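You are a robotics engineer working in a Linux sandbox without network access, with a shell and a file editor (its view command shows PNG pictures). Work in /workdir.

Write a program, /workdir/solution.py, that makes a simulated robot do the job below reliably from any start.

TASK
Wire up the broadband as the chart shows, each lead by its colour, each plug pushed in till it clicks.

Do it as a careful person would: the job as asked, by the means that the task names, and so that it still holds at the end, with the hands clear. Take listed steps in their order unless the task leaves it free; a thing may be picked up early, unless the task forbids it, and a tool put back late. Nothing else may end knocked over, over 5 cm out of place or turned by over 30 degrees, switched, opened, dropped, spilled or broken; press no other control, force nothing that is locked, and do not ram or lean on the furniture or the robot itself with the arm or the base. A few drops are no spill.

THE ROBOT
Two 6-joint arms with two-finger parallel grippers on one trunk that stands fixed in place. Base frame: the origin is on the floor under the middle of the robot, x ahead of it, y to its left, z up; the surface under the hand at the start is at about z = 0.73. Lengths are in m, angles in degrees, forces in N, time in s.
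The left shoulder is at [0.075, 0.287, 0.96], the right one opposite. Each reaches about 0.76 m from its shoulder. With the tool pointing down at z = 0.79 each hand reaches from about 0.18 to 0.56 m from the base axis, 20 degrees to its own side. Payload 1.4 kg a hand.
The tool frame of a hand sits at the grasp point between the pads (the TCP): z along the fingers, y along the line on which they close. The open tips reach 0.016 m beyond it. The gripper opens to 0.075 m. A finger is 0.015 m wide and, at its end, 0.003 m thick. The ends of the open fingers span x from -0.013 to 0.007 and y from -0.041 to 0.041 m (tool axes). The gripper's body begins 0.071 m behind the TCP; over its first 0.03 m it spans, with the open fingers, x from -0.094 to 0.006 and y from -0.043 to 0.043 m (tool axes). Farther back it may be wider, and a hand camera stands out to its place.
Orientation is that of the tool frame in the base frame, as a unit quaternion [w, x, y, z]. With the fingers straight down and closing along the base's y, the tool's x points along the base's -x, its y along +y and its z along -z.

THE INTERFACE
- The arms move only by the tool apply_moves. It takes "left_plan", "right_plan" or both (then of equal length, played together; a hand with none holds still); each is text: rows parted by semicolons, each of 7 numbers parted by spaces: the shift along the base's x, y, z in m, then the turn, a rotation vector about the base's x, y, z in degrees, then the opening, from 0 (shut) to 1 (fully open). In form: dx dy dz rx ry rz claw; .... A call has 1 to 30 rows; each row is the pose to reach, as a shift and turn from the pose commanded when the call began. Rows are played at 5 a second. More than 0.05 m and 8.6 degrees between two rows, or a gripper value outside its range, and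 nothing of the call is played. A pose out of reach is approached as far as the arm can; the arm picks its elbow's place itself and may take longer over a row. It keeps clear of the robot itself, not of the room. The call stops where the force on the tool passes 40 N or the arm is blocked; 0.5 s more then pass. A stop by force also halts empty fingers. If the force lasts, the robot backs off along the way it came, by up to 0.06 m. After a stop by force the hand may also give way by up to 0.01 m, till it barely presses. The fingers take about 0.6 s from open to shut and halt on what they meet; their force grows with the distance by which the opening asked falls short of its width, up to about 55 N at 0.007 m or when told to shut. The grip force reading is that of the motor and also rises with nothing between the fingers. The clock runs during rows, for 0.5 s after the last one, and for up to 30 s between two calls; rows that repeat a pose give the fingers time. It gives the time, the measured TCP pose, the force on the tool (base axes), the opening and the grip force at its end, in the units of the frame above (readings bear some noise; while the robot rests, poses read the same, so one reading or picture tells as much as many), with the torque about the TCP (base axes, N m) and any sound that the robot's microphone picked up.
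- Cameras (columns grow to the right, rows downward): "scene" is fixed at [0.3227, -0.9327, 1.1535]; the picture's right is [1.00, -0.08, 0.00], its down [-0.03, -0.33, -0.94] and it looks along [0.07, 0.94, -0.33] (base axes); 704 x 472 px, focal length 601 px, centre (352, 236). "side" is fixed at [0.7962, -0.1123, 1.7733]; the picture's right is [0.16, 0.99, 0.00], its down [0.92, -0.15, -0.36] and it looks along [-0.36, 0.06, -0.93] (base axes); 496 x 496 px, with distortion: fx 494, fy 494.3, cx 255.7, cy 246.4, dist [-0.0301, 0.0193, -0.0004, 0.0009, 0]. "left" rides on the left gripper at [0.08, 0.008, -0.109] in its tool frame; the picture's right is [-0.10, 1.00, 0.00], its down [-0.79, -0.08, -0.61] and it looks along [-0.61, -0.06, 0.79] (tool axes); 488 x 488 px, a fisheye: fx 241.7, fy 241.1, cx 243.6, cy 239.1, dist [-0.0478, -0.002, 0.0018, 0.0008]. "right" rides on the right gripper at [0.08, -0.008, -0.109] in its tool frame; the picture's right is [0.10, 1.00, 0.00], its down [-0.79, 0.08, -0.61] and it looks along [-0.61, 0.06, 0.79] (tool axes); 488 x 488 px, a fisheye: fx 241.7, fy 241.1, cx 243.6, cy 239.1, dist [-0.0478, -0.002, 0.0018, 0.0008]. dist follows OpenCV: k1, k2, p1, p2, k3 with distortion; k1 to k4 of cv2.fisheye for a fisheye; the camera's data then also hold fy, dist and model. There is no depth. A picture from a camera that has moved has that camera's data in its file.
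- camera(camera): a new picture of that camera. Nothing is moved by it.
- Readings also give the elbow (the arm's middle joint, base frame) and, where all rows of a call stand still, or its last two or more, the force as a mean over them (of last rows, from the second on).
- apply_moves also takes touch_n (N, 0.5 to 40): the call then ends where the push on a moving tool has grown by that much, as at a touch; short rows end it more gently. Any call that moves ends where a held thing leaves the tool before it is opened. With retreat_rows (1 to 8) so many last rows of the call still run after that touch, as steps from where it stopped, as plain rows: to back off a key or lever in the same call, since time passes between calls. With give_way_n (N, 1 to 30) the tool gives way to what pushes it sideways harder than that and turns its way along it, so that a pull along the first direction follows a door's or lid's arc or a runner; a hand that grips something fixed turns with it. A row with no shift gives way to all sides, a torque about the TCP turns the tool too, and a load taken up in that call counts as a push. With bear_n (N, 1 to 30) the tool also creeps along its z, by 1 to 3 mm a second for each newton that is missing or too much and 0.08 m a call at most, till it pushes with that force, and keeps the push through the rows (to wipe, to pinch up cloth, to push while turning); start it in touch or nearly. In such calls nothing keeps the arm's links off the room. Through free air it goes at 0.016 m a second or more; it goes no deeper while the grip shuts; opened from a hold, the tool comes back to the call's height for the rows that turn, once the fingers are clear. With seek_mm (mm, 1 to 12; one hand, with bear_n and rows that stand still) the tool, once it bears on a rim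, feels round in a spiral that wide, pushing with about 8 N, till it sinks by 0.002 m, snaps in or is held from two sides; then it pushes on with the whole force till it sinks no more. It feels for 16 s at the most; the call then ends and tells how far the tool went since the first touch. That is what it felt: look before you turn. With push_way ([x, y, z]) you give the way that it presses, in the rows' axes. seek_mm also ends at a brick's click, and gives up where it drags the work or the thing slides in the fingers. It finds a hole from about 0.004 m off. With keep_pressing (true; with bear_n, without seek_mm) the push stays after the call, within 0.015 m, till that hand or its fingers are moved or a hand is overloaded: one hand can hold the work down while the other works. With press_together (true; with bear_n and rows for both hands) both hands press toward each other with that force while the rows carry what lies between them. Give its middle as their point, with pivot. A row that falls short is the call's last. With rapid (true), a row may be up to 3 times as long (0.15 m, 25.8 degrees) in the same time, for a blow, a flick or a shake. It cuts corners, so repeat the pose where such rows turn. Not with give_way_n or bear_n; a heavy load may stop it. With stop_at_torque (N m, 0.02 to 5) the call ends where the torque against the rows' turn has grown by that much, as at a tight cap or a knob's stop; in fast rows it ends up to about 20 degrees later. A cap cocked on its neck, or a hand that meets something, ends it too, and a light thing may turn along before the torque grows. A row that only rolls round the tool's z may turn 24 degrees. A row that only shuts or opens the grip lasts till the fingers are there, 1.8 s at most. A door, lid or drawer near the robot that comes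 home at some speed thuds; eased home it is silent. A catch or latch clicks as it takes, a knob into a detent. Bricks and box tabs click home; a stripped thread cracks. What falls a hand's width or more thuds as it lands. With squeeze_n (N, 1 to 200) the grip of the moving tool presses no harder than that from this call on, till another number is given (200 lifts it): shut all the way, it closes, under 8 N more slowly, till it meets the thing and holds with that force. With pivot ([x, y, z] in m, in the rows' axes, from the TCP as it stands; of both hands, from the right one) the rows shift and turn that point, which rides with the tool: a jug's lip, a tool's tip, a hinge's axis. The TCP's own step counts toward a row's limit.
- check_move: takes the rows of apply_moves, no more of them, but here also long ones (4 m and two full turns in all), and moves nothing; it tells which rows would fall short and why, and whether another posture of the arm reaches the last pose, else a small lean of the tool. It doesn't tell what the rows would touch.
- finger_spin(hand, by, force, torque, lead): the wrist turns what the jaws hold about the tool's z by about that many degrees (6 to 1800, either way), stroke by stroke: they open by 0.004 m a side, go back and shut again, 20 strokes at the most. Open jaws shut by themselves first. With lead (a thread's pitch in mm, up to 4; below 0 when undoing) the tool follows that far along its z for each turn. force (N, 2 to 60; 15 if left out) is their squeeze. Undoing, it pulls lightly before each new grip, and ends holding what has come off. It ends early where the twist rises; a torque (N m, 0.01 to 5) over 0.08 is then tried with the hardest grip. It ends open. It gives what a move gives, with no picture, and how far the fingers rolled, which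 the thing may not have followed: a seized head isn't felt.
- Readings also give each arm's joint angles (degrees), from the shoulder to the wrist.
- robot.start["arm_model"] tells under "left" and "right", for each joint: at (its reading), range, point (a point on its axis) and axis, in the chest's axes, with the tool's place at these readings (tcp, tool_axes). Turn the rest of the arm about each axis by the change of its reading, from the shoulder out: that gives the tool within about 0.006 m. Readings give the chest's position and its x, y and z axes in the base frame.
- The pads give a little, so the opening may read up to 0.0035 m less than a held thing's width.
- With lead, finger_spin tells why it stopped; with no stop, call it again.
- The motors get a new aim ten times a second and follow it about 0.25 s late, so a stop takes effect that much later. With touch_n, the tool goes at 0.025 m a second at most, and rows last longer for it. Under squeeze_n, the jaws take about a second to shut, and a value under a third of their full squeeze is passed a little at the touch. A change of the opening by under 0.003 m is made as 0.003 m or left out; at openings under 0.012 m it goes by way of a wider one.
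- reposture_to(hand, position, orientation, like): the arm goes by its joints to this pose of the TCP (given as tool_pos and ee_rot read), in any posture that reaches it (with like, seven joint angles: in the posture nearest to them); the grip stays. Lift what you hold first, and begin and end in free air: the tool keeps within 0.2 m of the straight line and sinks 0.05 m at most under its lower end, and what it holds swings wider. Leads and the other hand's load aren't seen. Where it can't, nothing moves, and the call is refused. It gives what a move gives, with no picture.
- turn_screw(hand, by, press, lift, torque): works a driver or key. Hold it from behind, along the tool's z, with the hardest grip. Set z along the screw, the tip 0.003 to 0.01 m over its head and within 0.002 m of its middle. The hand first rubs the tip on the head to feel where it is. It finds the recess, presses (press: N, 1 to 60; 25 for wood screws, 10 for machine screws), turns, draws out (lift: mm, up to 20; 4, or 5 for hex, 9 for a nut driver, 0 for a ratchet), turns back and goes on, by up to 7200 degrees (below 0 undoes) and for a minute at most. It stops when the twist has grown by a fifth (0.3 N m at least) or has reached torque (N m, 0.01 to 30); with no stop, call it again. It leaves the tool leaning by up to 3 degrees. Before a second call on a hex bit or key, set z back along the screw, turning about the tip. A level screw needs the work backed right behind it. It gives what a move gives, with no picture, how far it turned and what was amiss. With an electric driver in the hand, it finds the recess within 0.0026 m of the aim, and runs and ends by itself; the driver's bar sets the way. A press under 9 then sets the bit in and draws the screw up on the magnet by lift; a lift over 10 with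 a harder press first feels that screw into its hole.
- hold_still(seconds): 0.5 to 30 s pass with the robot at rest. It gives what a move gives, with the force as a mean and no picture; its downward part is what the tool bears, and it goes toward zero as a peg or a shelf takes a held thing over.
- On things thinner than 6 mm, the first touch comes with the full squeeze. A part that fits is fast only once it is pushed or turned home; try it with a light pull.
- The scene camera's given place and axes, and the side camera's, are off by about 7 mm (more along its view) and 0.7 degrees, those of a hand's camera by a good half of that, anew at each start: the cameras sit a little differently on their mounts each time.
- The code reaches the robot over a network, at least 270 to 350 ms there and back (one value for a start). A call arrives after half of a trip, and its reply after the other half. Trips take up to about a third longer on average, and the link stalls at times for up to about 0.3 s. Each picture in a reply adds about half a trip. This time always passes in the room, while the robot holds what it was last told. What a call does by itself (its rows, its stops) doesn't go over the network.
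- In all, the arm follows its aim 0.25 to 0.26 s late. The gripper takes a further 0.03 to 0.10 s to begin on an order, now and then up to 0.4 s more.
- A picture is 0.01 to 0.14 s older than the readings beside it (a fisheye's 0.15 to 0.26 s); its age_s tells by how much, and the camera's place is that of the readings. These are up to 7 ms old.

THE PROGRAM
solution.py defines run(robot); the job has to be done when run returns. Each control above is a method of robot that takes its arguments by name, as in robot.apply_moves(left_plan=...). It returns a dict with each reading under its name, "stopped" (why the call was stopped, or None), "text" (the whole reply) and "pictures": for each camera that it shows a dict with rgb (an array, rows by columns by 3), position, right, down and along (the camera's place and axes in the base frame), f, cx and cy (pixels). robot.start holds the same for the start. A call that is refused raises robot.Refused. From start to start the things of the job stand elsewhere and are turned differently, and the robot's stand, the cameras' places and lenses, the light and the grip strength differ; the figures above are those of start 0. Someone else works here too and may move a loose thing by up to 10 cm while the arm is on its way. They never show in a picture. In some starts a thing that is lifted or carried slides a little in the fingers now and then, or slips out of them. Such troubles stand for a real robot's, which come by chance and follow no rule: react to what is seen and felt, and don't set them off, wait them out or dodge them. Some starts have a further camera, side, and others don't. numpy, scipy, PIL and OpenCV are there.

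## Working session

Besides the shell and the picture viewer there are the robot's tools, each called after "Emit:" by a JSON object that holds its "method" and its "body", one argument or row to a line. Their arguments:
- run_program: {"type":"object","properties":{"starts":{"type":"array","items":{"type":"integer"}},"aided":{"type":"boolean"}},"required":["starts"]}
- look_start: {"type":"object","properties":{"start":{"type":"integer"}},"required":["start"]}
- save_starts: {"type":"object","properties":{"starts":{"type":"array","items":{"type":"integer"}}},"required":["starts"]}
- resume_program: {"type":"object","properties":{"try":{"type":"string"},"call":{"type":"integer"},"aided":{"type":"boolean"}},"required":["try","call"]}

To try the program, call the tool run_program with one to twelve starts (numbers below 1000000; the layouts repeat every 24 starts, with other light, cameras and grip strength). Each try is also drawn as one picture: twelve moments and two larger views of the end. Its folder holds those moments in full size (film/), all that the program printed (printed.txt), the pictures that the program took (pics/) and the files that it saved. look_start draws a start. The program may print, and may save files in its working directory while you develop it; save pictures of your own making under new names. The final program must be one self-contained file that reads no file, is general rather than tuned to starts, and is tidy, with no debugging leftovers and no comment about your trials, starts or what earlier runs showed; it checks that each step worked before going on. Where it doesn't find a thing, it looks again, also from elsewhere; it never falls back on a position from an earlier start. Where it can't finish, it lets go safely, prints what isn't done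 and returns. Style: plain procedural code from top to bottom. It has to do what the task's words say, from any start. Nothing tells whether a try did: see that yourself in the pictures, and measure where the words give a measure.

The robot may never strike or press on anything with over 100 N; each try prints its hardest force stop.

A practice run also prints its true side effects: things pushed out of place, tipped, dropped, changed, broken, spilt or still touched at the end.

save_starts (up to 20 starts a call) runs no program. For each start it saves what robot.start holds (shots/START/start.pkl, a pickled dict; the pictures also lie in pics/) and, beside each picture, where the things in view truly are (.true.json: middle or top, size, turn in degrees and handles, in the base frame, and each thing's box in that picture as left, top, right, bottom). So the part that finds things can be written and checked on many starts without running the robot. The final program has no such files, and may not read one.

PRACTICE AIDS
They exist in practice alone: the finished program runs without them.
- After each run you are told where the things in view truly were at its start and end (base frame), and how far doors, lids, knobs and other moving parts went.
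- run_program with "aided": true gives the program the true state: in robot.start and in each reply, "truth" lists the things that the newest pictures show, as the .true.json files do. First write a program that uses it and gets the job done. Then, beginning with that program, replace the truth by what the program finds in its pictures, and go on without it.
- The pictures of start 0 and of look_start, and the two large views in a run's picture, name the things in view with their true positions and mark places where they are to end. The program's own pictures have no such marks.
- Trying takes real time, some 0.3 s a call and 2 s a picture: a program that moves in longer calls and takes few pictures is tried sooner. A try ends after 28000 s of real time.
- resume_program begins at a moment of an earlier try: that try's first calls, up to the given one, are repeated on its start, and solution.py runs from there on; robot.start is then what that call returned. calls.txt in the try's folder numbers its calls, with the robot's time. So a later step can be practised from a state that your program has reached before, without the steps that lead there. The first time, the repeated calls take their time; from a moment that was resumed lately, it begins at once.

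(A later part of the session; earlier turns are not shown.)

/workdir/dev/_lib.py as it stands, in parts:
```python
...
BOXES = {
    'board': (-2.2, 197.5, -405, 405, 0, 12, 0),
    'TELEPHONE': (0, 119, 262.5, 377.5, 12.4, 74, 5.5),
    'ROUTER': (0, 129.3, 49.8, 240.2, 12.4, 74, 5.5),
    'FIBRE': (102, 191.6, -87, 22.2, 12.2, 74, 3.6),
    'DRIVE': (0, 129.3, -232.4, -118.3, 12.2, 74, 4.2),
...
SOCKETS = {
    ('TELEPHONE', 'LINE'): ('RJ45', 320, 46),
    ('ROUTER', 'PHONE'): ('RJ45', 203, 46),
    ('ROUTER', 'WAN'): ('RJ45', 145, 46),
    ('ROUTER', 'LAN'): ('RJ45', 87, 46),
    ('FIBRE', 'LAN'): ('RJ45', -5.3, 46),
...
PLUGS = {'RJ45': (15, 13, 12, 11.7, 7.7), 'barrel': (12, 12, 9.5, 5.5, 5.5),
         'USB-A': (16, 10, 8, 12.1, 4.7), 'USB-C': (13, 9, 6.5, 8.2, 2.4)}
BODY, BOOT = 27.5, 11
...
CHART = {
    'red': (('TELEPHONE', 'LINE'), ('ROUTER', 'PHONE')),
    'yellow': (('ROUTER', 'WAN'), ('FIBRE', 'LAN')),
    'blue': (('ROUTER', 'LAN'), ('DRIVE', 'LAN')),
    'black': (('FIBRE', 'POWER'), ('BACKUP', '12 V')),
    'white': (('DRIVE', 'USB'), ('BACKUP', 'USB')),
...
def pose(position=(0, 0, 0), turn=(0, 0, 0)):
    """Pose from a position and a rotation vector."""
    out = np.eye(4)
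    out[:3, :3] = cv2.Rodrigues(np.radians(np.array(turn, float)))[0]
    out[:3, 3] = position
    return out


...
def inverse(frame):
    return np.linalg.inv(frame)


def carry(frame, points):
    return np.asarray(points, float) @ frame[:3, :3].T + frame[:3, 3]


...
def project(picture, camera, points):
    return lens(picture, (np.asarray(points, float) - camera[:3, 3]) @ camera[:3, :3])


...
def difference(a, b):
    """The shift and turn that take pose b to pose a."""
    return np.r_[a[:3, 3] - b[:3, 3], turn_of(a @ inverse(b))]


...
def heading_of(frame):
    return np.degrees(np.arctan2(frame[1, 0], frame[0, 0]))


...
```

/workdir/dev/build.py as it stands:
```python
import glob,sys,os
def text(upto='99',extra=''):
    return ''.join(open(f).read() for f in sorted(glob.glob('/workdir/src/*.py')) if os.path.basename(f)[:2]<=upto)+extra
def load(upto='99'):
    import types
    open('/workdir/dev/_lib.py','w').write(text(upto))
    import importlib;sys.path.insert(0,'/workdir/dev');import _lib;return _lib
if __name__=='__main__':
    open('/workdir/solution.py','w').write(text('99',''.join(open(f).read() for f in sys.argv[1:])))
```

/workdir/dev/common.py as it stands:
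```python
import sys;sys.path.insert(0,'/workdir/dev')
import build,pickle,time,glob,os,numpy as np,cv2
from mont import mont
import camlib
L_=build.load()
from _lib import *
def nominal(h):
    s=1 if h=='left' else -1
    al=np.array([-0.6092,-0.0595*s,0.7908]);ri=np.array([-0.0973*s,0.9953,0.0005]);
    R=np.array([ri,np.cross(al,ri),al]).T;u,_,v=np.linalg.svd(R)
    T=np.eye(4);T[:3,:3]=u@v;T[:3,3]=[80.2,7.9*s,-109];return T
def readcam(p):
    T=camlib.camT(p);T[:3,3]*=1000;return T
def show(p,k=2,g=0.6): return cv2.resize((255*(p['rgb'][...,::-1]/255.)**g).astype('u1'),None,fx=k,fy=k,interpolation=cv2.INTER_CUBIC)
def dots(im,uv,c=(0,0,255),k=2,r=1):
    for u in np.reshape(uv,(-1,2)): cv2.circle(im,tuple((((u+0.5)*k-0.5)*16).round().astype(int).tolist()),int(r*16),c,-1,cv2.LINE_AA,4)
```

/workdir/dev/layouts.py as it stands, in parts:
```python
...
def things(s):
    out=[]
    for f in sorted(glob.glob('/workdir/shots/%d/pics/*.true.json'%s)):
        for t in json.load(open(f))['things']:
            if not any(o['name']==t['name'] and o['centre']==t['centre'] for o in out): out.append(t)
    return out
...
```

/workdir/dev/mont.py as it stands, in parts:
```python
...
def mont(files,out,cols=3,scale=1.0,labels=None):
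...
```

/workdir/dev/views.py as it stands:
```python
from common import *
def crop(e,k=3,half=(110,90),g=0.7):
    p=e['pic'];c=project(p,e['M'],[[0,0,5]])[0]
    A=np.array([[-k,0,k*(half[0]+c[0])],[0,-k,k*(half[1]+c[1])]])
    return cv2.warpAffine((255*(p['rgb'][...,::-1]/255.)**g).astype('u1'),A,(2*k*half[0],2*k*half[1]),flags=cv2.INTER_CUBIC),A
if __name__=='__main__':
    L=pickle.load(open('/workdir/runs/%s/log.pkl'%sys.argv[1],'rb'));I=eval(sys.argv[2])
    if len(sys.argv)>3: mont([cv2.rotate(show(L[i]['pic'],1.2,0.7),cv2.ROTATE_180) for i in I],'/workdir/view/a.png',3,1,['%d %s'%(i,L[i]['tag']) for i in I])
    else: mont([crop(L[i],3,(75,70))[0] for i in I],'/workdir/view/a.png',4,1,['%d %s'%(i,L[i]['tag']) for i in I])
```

View /workdir/runs/011_start1/film.png

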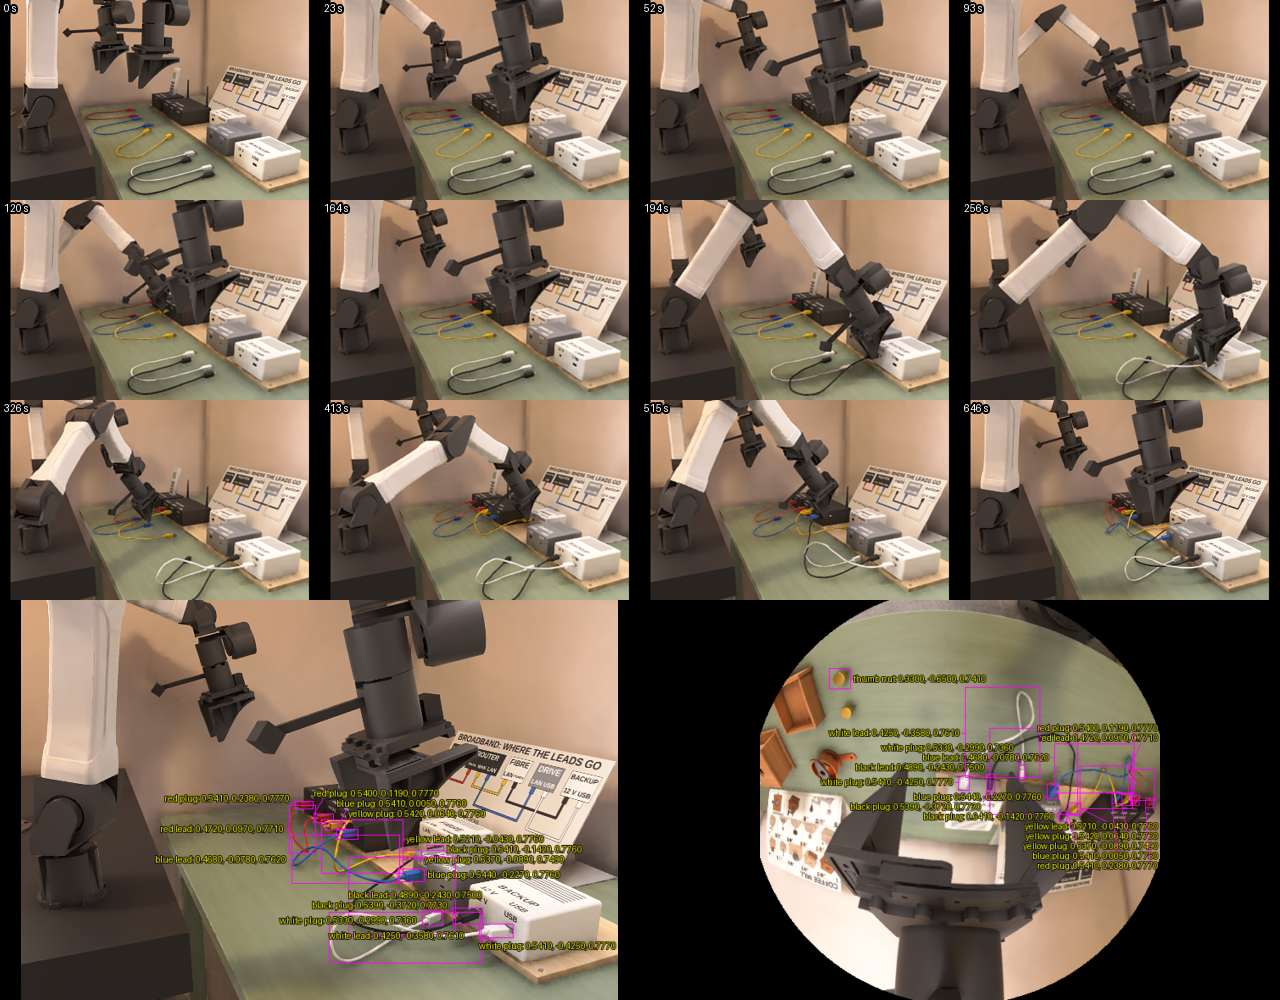

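```bash
cd /workdir/dev && cat layouts.py plugdata.py mont.py && python layouts.py && ls -la ../view
```

```text
import pickle,json,glob,numpy as np
def things(s):
    out=[]
    for f in sorted(glob.glob('/workdir/shots/%d/pics/*.true.json'%s)):
        for t in json.load(open(f))['things']:
            if not any(o['name']==t['name'] and o['centre']==t['centre'] for o in out): out.append(t)
    return out
if __name__=='__main__':
    for s in range(24):
        T=things(s);c=[t for t in T if t['name']=='wiring chart']
        print(s,[(t['centre'],t['yaw'],t['size']) for t in c],len([t for t in T if 'plug' in t['name']]),sorted({t['name'] for t in T if 'plug' not in t['name'] and 'lead' not in t['name']}))
from common import *
DB=pickle.load(open('/workdir/dev/DB.pkl','rb'))
BP={'005_start4':(561.4,-30.1,0),'006_start1':(561.4,-80,0),'006_start10':(561.2,70,0),'006_start11':(561.4,-30.2,0),'006_start12':(561.3,-80.3,0),'006_start19':(511.3,-80.2,0),'006_start7':(561.2,20,0)}
def kind_of(t): return {15:'RJ45',12:'barrel',16:'USB-A',13:'USB-C'}[round(t['size'][0]*1000)]
def plugs(d):
    b=BP[d['run']];B=pose([b[0],b[1],730],[0,0,b[2]])
    return [(t['name'].split()[0],kind_of(t),inverse(B)@pose(np.array(t['centre'])*1000,[0,0,t['yaw']+90])) for t in d['truth'] if 'plug' in t['name']]
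import sys,cv2,numpy as np
def mont(files,out,cols=3,scale=1.0,labels=None):
    ims=[cv2.imread(f) if isinstance(f,str) else f for f in files]
    ims=[cv2.resize(i,None,fx=scale,fy=scale,interpolation=cv2.INTER_CUBIC if scale>1 else cv2.INTER_AREA) for i in ims]
    h=max(i.shape[0] for i in ims);w=max(i.shape[1] for i in ims)
    rows=(len(ims)+cols-1)//cols
    M=np.zeros((rows*h,cols*w,3),np.uint8)
    for k,i in enumerate(ims):
        r,c=divmod(k,cols);M[r*h:r*h+i.shape[0],c*w:c*w+i.shape[1]]=i
        t=labels[k] if labels else (files[k][-40:] if isinstance(files[k],str) else str(k))
        cv2.putText(M,t,(c*w+3,r*h+14),0,0.45,(0,255,255),1)
    cv2.imwrite(out,M)
if __name__=='__main__':
    mont(sys.argv[4:],sys.argv[1],int(sys.argv[2]),float(sys.argv[3]))
0 [] 10 []
1 [] 10 []
2 [] 10 ['thumb nut']
3 [] 10 ['thumb nut']
4 [] 10 []
5 [] 10 []
6 [] 10 []
7 [] 10 []
8 [] 10 []
9 [] 10 []
10 [] 10 ['thumb nut']
11 [] 10 []
12 [] 10 ['thumb nut']
13 [] 10 []
14 [] 10 ['thumb nut']
15 [] 10 ['thumb nut']
16 [] 10 ['thumb nut']
17 [] 10 []
18 [] 10 []
19 [] 10 []
20 [] 10 []
21 [] 10 []
22 [] 10 []
23 [] 10 ['thumb nut']
total 2240
drwxr-xr-x 2 agent agent    4096 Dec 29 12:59 .
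drwxr-xr-x 9 agent agent    4096 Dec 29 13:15 ..
-rw-r--r-- 1 agent agent 1999277 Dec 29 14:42 a.png
-rw-r--r-- 1 agent agent  278671 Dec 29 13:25 b.png
```

```bash
cd /workdir/dev && cat > draw_layouts.py <<'E'
from common import *
from layouts import things
boards=pickle.load(open('boards.pkl','rb'))
COL={'red':(0,0,220),'yellow':(0,200,230),'blue':(230,100,0),'black':(0,0,0),'white':(150,150,150)}
def canvas(bx=None):
    im=np.full((270,520,3),245,'u1')
    for n,b in BOXES.items(): cv2.rectangle(im,P((b[0],b[2])),P((b[1],b[3])),(190,190,190),1)
    for s,(k,y,z) in SOCKETS.items():
        c=[c for c in CHART if s in CHART[c]][0];cv2.circle(im,P((BOXES[s[0]][0],y)),4,COL[c],-1)
    return im
def P(p): return (int(260-p[1]/2),int(65-p[0]/2))
def layout(s):
    b=boards[s];T=things(s)
    return [(t['name'].split()[0],round(t['size'][0]*1000),np.array(t['centre'][:2])*1000-b[:2],t['yaw']+90) for t in T if 'plug' in t['name']],[(t['name'].split()[0],np.array(t['corners'])[:,:2]*1000-b[:2]) for t in T if 'lead' in t['name']]
if __name__=='__main__':
    ims=[]
    for s in range(24):
        im=canvas();pl,ld=layout(s)
        for c in COL:
            two=[p for p in pl if p[0]==c];pts=[]
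            for _,w,p,h in two:
                d=np.array([np.cos(np.radians(h)),np.sin(np.radians(h))]);cv2.line(im,P(p+22*d),P(p-22*d),COL[c],6)
            a,b=two[0][2]-25*d,two[1][2]-25*d;m=(a+b)/2-117*d;r=(a-b)/2
            pts=[a]+[m+r*np.cos(t)-d*48*np.sin(t) for t in np.linspace(0,np.pi,12)]+[b]
            cv2.polylines(im,[np.array([P(p) for p in pts])],False,COL[c],2)
        ims.append(im)
    mont(ims,'/workdir/view/a.png',4,1,['%d %s'%(s,boards[s][:2]) for s in range(24)])
E
python draw_layouts.py
```

```text
(no output)
```

View /workdir/view/a.png

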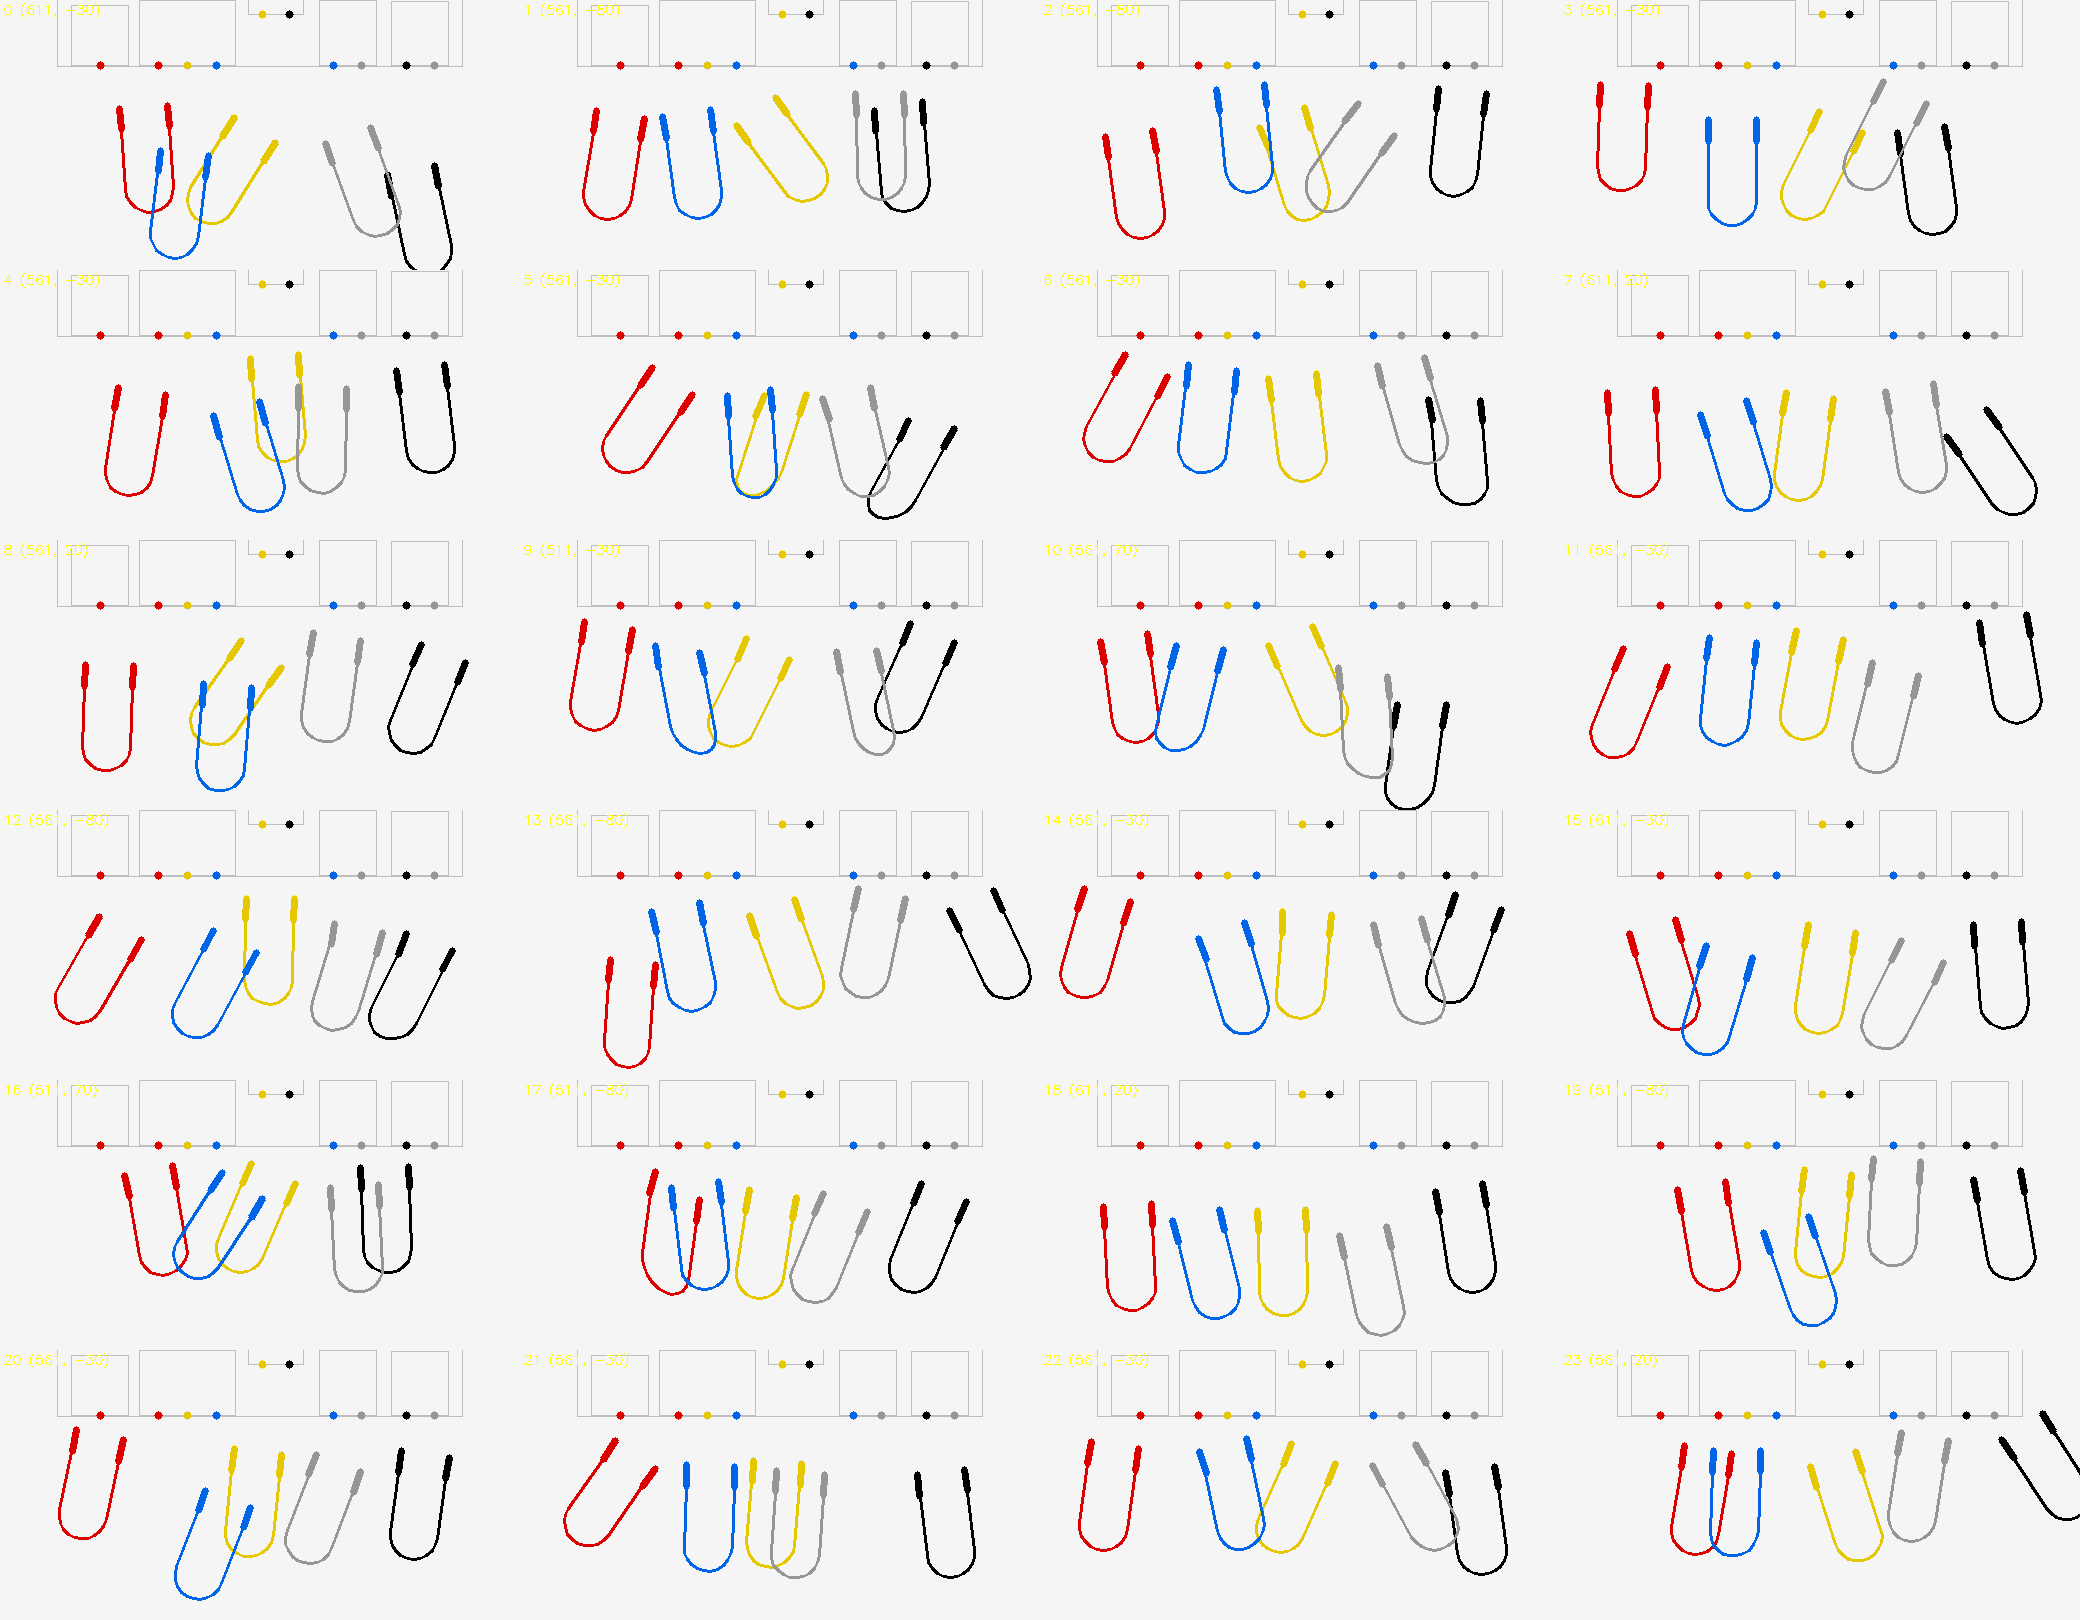

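```bash
cd /workdir/dev && python - <<'E'
from layouts import things
for s in range(24):
    T=things(s)
    print(s,[(t['name'][:-5],round(t['centre'][2]*1000-730),t.get('tilt'),t['foot_top_z']) for t in T if 'plug' in t['name'] and (t.get('tilt')!=90 or t['foot_top_z'][0]>0.7305)],[(t['name'][:-5],round(t['top_z']*1000-730)) for t in T if 'lead' in t['name'] and t['top_z']>0.7365])
E
python - <<'E'
import sys;sys.path.insert(0,'/workdir/dev')
from mont import mont
import cv2
ims=[]
for s in (0,2,3,4,5,6,8,10,22):
    import glob
    f=glob.glob('/workdir/shots/%d/pics/*scene.png'%s)[0];im=cv2.imread(f);ims.append(im[170:472,200:620])
mont(ims,'/workdir/view/a.png',3,1.5,[str(s) for s in (0,2,3,4,5,6,8,10,22)])
E
```

```text
0 [] []
1 [] []
2 [('yellow', 7, 88, [0.73, 0.744])] [('yellow', 8)]
3 [] []
4 [] []
5 [('black', 7, 88, [0.73, 0.743])] [('yellow', 7), ('black', 7)]
6 [] []
7 [] []
8 [] []
9 [('white', 5, 87, [0.73, 0.741])] [('yellow', 7), ('blue', 7)]
10 [('blue', 7, 89, [0.73, 0.744]), ('black', 7, 87, [0.73, 0.744])] [('blue', 7), ('black', 8), ('red', 7), ('white', 7)]
11 [] []
12 [] [('yellow', 7)]
13 [] []
14 [('white', 5, 88, [0.73, 0.74])] [('blue', 7)]
15 [('blue', 7, 87, [0.729, 0.745])] [('blue', 8), ('red', 7)]
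16 [] []
17 [] []
18 [] []
19 [] []
20 [] []
21 [] []
22 [] [('yellow', 7), ('blue', 7), ('white', 7)]
23 [] []
```

View /workdir/view/a.png

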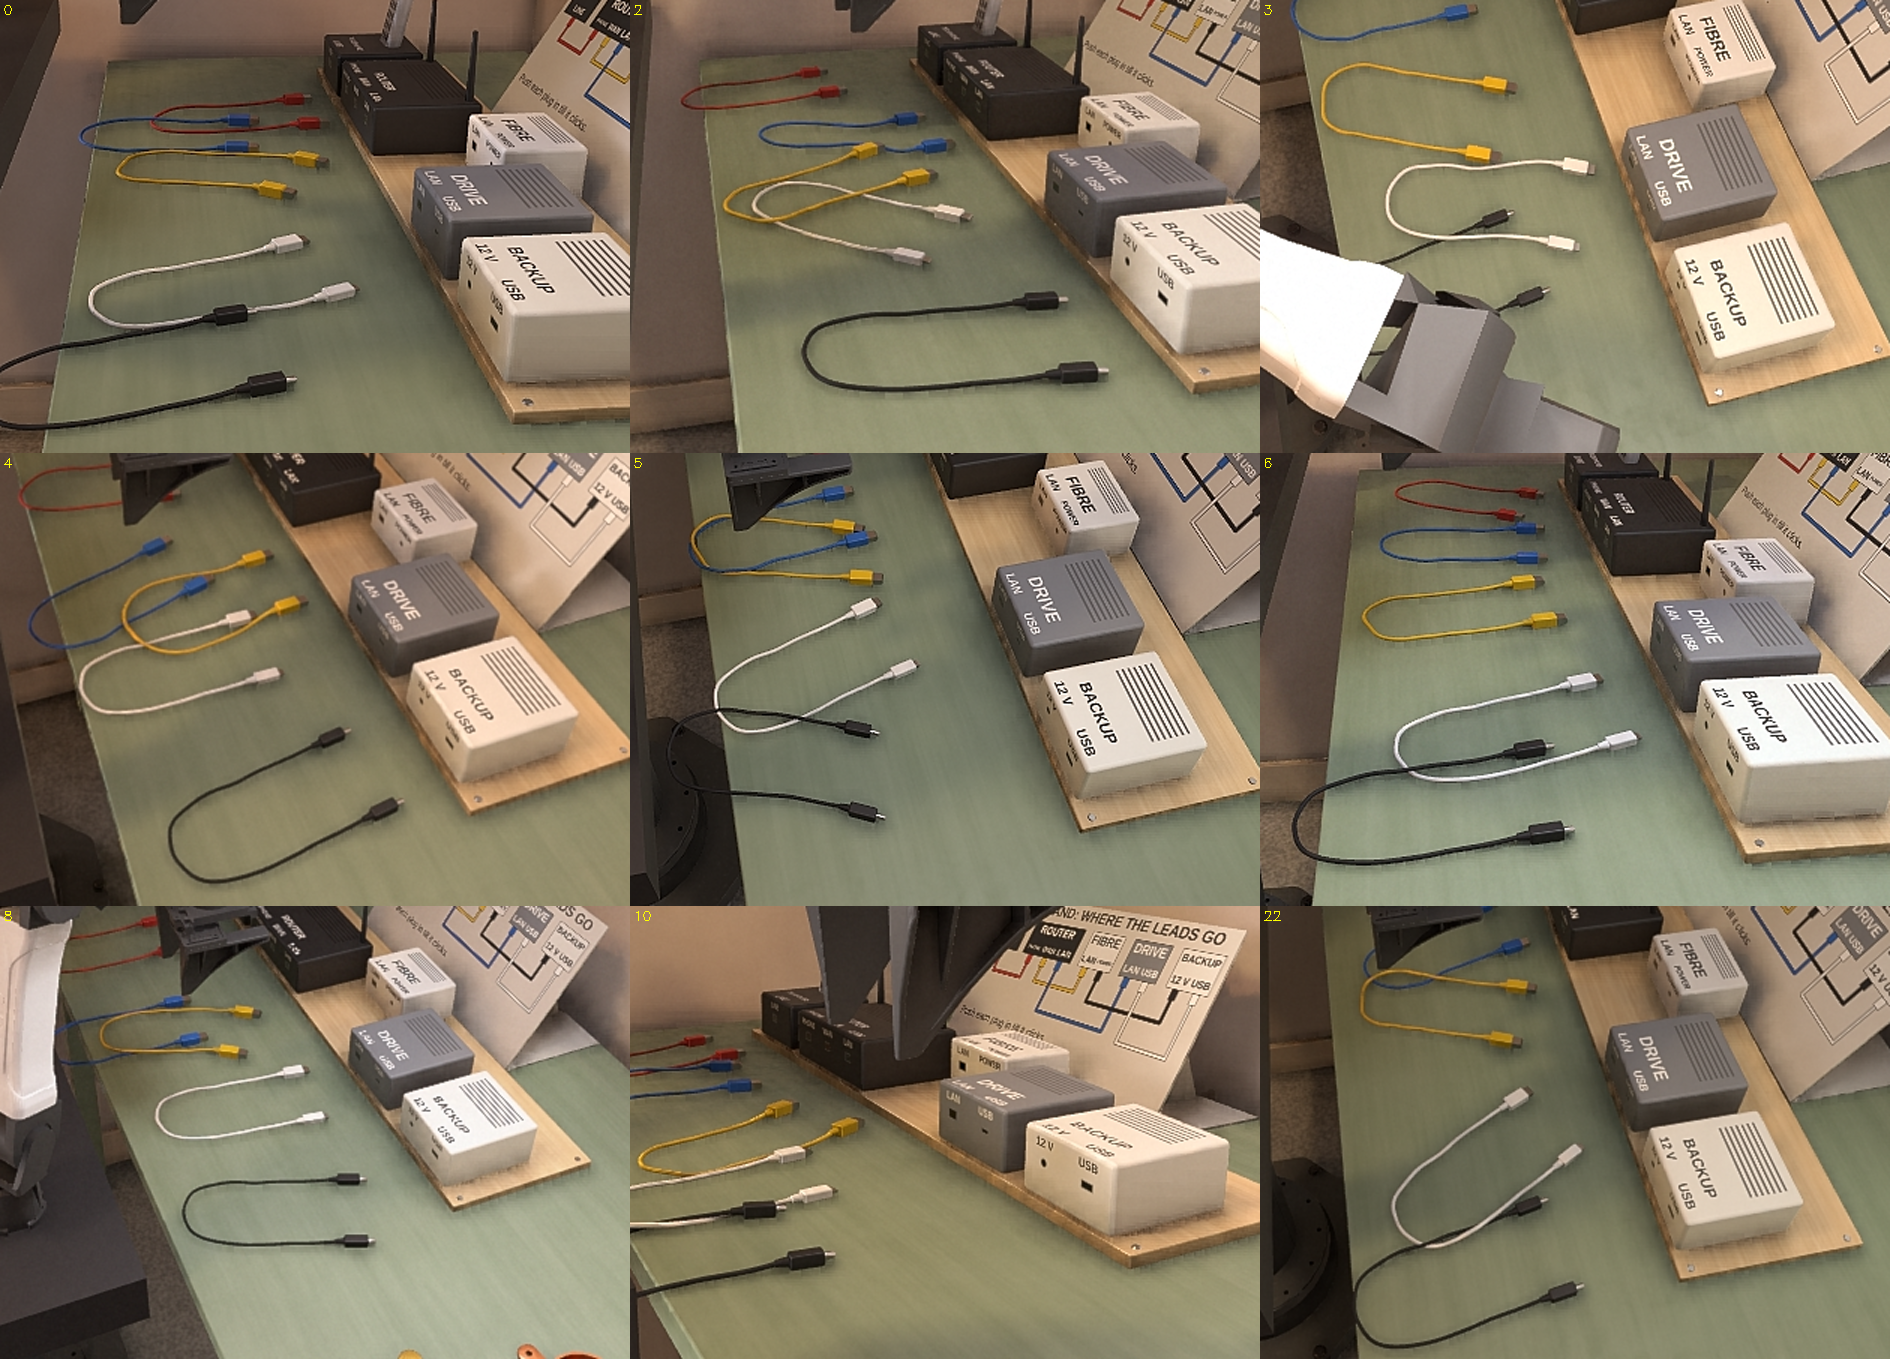

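```bash
cd /workdir/dev && python - <<'E'
from views import *
L=pickle.load(open('/workdir/runs/011_start1/log.pkl','rb'))
I=[63,64,65,66,73,74,75,76,95,96,97,98]
mont([crop(L[i],2,(115,105))[0] for i in I],'/workdir/view/a.png',4,1,['%d %s'%(i,L[i]['tag']) for i in I])
E
grep -n -A22 "WIRE white ('DRIVE'" ../runs/011_start1/log.txt | cut -c1-200
```

```text
358:[262] ==== WIRE white ('DRIVE', 'USB') right 36
359-[263]   shift r 7 [ -54.92 -244.3    -4.1    -1.59    3.11    1.16] short [ 1.08 -1.4  -3.1  -0.5   0.56  0.32] F [-0.9  0.4 -0.7] w 29.3/29 g0  
360-[264] LOOK #73 above right marks 17 tool [ -75.62 -243.89  106.06] corr [ 8.62  2.91  2.73  0.48 -0.4   0.42] sd [0.25 0.22 0.29 0.04 0.11 0.06]
361-[264] found [(0.77, array([ -69.75, -259.79,    4.5 ]), np.float64(5.0))]
362-[264]       truth (array([ -76.3, -259. ,    6. ]), 85.0, 90) est [ -72.   -259.99    4.5 ]
363-[265]   shift r 4 [ -0.94 -17.12 -67.17  -1.08  -1.8    3.91] short [-3.74  0.98 -4.57  0.33  0.71 -0.35] F [-0.4  0.   1.4] w 29.3/29 g0  
364-[266]   shift r 2 [-3.74  0.98 -4.57  0.31  0.72 -0.35] short [-0.04 -0.32  0.73 -0.14 -0.12 -0.02] F [0.3 0.3 0.7] w 29.3/29 g0  
365-[267] LOOK #74 near right marks 5 tool [ -75.8  -259.99   38.67] corr [ 1.16  0.12  0.25  0.11  0.   -0.01] sd [0.34 0.3  0.33 0.05 0.14 0.09]
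366-[267] plug 0.7379663 6.000000000000001
367-[267]       truth (array([ -76.3, -259. ,    6. ]), 85.0, 90) est [ -68.17 -259.03    4.5 ]
368-[268]   shift r 4 [  2.8    0.45 -21.62  -0.29  -0.08   1.  ] short [ 3.1  -0.45 -0.02 -0.24 -0.56  0.17] F [-2.8 -0.4  4. ] w 28.9/29 g0  
369-[269]   shift r 2 [ 3.1  -0.45 -0.02 -0.23 -0.56  0.17] short [-3.2  -0.25 -3.02  0.13  0.64  0.05] F [-2.  -0.1  2.2] w 29.3/29 g0  
370-[270]   shift r 2 [-3.2  -0.25 -3.02  0.13  0.64  0.05] short [-2.6   0.55 -0.32  0.21  0.64 -0.17] F [-0.6  0.2  2.1] w 29.3/29 g0  
371-[271]   shift r 2 [-2.6   0.55 -0.32  0.21  0.64 -0.17] short [-2.5   0.35 -0.42  0.06  0.53 -0.1 ] F [-0.2 -0.6  1.1] w 28.9/29 g0  
372-[272]   shift r 2 [-2.5   0.35 -0.42  0.06  0.53 -0.1 ] short [-2.2   0.15 -0.42 -0.05  0.53  0.23] F [0.8 0.9 0.8] w 28.9/29 g0  
373-[273] LOOK #75 at right marks 3 tool [ -70.5  -260.21   17.6 ] corr [ 0.42 -0.47  0.13 -0.07  0.06 -0.02] sd [0.54 0.37 0.41 0.08 0.18 0.1 ]
374-[274]   set_grip r 2 [0. 0. 0. 0. 0. 0.] short [ 0.7  -0.2   0.   -0.21 -0.15 -0.07] F [-0.1 -0.6  0.2] w 8.2/0 g50  
375-[275] LOOK #76 shut right marks 4 tool [ -73.8  -261.29   18.04] corr [-2.61 -1.26  0.4  -0.04  0.01 -0.03] sd [0.64 0.43 0.43 0.07 0.2  0.1 ]
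376-[275]       truth (array([ -76.3, -260. ,    7. ]), -56.0, 90) est [ -70.71 -261.01    4.9 ]
377-[276]   shift r 7 [-0.66  0.03 82.27 -0.01  0.    0.  ] short [10.44 -1.77 10.07 -0.3  -2.4   0.02] F [-0.6 -1.2 -0.8] w 8.2/0 g50  
378-[277] LOOK #77 lifted right marks 16 tool [ -83.16 -257.91   89.6 ] corr [ 1.29  1.5  -0.73 -0.02 -0.05  0.06] sd [0.27 0.23 0.3  0.04 0.12 0.07]
379-[277]       truth (array([ -89.3, -259. ,   79. ]), 174.0, 88) est [ -80.62 -257.55   76.35]
380-[278]   shift r 5 [27.7  56.62 11.54  0.26 -2.94 -6.03] short [-1.    1.12 -3.56  0.29  0.37 -0.11] F [-1.9 -0.7  0.3] w 8.2/0 g50  
```

View /workdir/view/a.png

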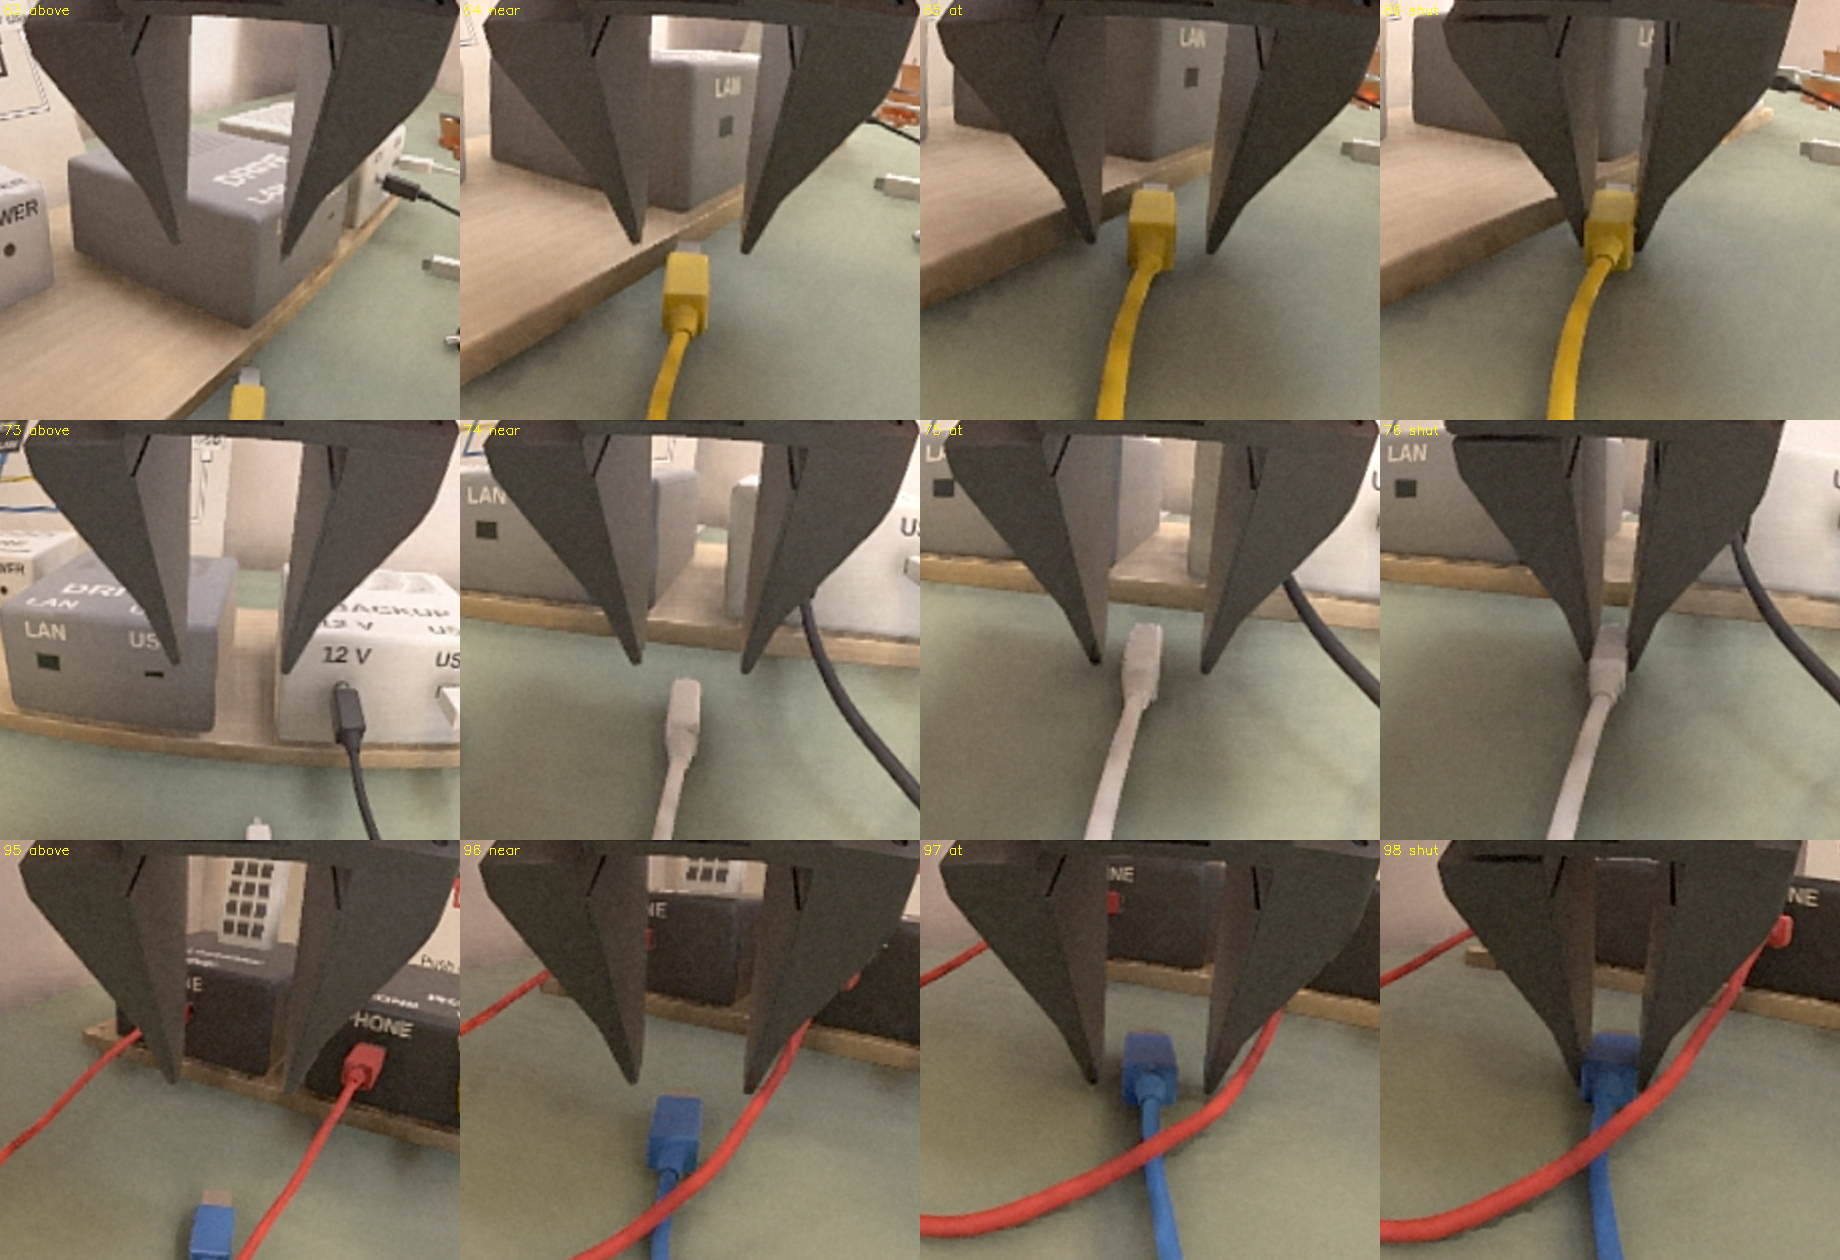

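```bash
cd /workdir/dev && cat > held_data.py <<'E'
from common import *
np.set_printoptions(precision=2, suppress=True, linewidth=220)
def true_board(L):
    b=np.array([560,-40])+L[min(5,len(L)-1)]['state']['errors'][:2];return pose((round((b[0]-11.3)/50)*50+11.3,round((b[1]-20)/50)*50+20,730))
def true_plug(e,B,colour,kind,near):
    T=[t for t in e['truth'] or [] if t['name']==colour+' plug']
    if not T: return None
    t=min(T,key=lambda t:np.linalg.norm(carry(inverse(B),np.array(t['centre'])*1000)-near[:3,3]))
    yaw=(t['yaw']+90-heading_of(near)+90)%180-90+heading_of(near)
    return pose(carry(inverse(B),np.array(t['centre'])*1000),(0,0,yaw))@pose(turn=(0,90-t['tilt'],0))@pose((-(PLUGS[kind][2]-BODY-BOOT)/2,0,0))
def items(runs,tags=('shut','lifted','before','close')):
    for run in runs:
        L=pickle.load(open('/workdir/runs/%s/log.pkl'%run,'rb'));B=true_board(L)
        for i,e in enumerate(L):
            if e['tag'] in tags and 'kind' in e and abs(e['w']-PLUGS[e['kind']][0]+1)<1:
                yield run,i,e,true_plug(e,B,e['colour'],e['kind'],e['plug'])
if __name__=='__main__':
    ims=[];lab=[]
    for run,i,e,tp in items(['011_start1','011_start7'],('lifted','before')):
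        d=difference(inverse(e['plug'])@tp,np.eye(4));print(run,i,e['tag'],e['colour'],d)
        p=e['pic'];w,h,n,nw,nh=PLUGS[e['kind']];k=6
        c=project(p,e['T'],carry(e['plug'],[[-14,0,0]]))[0];A=np.array([[-k,0,k*(19+c[0])],[0,-k,k*(38+c[1])]])
        im=cv2.warpAffine((255*(p['rgb'][...,::-1]/255.)**0.7).astype('u1'),A,(38*k,72*k),flags=cv2.INTER_CUBIC)
        pts=[[x,y,z] for x,z,ww in ((n,nh/2,nw),(0,h/2,w),(-BODY,h/2,w),(-BODY,-h/2,w)) for y in (-ww/2,ww/2)]
        for u in project(p,e['T'],carry(e['plug'],pts)): cv2.circle(im,tuple((A@[*u,1]).round().astype(int).tolist()),2,(0,255,0),-1)
        ims.append(im);lab.append('%s %d %s'%(run[-1],i,e['tag']))
    mont(ims[:36],'/workdir/view/a.png',9,1,lab)
E
python held_data.py
```

```text
011_start1 8 lifted red [ 0.86 -0.04 -0.7   0.22 -0.89  0.26]
011_start1 9 before red [ 1.15  1.11 -0.68  0.28  0.06  0.39]
011_start1 17 lifted yellow [ 0.54  1.04  0.62 -1.39  0.6   0.33]
011_start1 18 before yellow [-0.11  0.6   0.61 -0.13  0.4   0.16]
011_start1 27 lifted black [ 2.46 -0.65  0.41 -0.16  0.15  0.2 ]
011_start1 28 before black [ 2.98 -1.02 -0.38 -0.11 -0.13  0.3 ]
011_start1 37 lifted white [ 5.4  -0.31 -0.91  0.08 -2.   -0.06]
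011_start1 38 before white [ 4.91 -0.97 -1.25 -0.6  -2.07 -0.41]
011_start1 46 lifted red [ 2.31  0.76  0.33 -0.14  0.34  0.74]
011_start1 47 before red [ 1.92  1.26 -0.19  0.09 -0.13  0.98]
011_start1 56 lifted blue [ 0.63 -0.74  0.27  1.29 -0.26  0.15]
011_start1 57 before blue [ 0.27 -0.51  0.72 -0.12 -0.01 -0.19]
011_start1 88 lifted black [ 1.99  0.37 -0.18 -0.67  0.35 -0.12]
011_start1 89 before black [ 1.48  0.38  0.17  0.22  0.08 -0.56]
011_start1 99 lifted blue [ 2.66 -0.39  0.4   0.96  0.4  -1.13]
011_start1 100 before blue [  3.71  -0.2    4.03  -0.52 -18.97   0.13]
011_start7 8 lifted red [ 3.53  0.53 -0.48  0.05 -0.34  0.34]
011_start7 9 before red [ 4.08  0.8  -0.8  -0.54 -0.96  1.15]
011_start7 18 lifted yellow [ 5.33  0.62 -0.03 -0.09  0.21 -0.02]
011_start7 19 before yellow [ 5.49  1.12 -0.06  0.11  0.15 -0.05]
011_start7 27 lifted black [ 1.83 -0.34  0.21 -0.51 -0.52  0.17]
011_start7 28 before black [ 1.07 -0.94 -0.18  0.33 -0.1  -0.12]
011_start7 36 lifted white [ 0.56 -0.13 -0.6   0.12  0.21  0.09]
011_start7 37 before white [-0.31 -0.68 -0.56 -0.49 -0.03  0.28]
011_start7 47 lifted red [ 2.81  2.05 -1.   -1.26 -0.8   0.42]
011_start7 48 before red [ 2.42  1.2  -0.94 -0.15  0.06  0.13]
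011_start7 57 lifted blue [ 2.34  1.41  0.08 -1.02 -0.2   0.  ]
011_start7 58 before blue [ 1.9   1.1   0.02  0.21 -0.09  0.07]
011_start7 78 lifted white [ 0.03 -0.54  1.06  0.13  0.04 -0.1 ]
011_start7 79 before white [-0.06 -0.73  0.38  0.11 -0.28  0.12]
011_start7 88 lifted black [ 3.31  0.01 -0.41 -0.29  0.25  0.2 ]
011_start7 89 before black [ 2.25 -0.06 -0.93  0.28 -0.15 -0.41]
011_start7 98 lifted blue [ 4.17  0.56 -0.15 -0.96 -0.07  0.13]
011_start7 99 before blue [ 3.32  0.73 -0.5  -0.91 -0.14  0.09]
```

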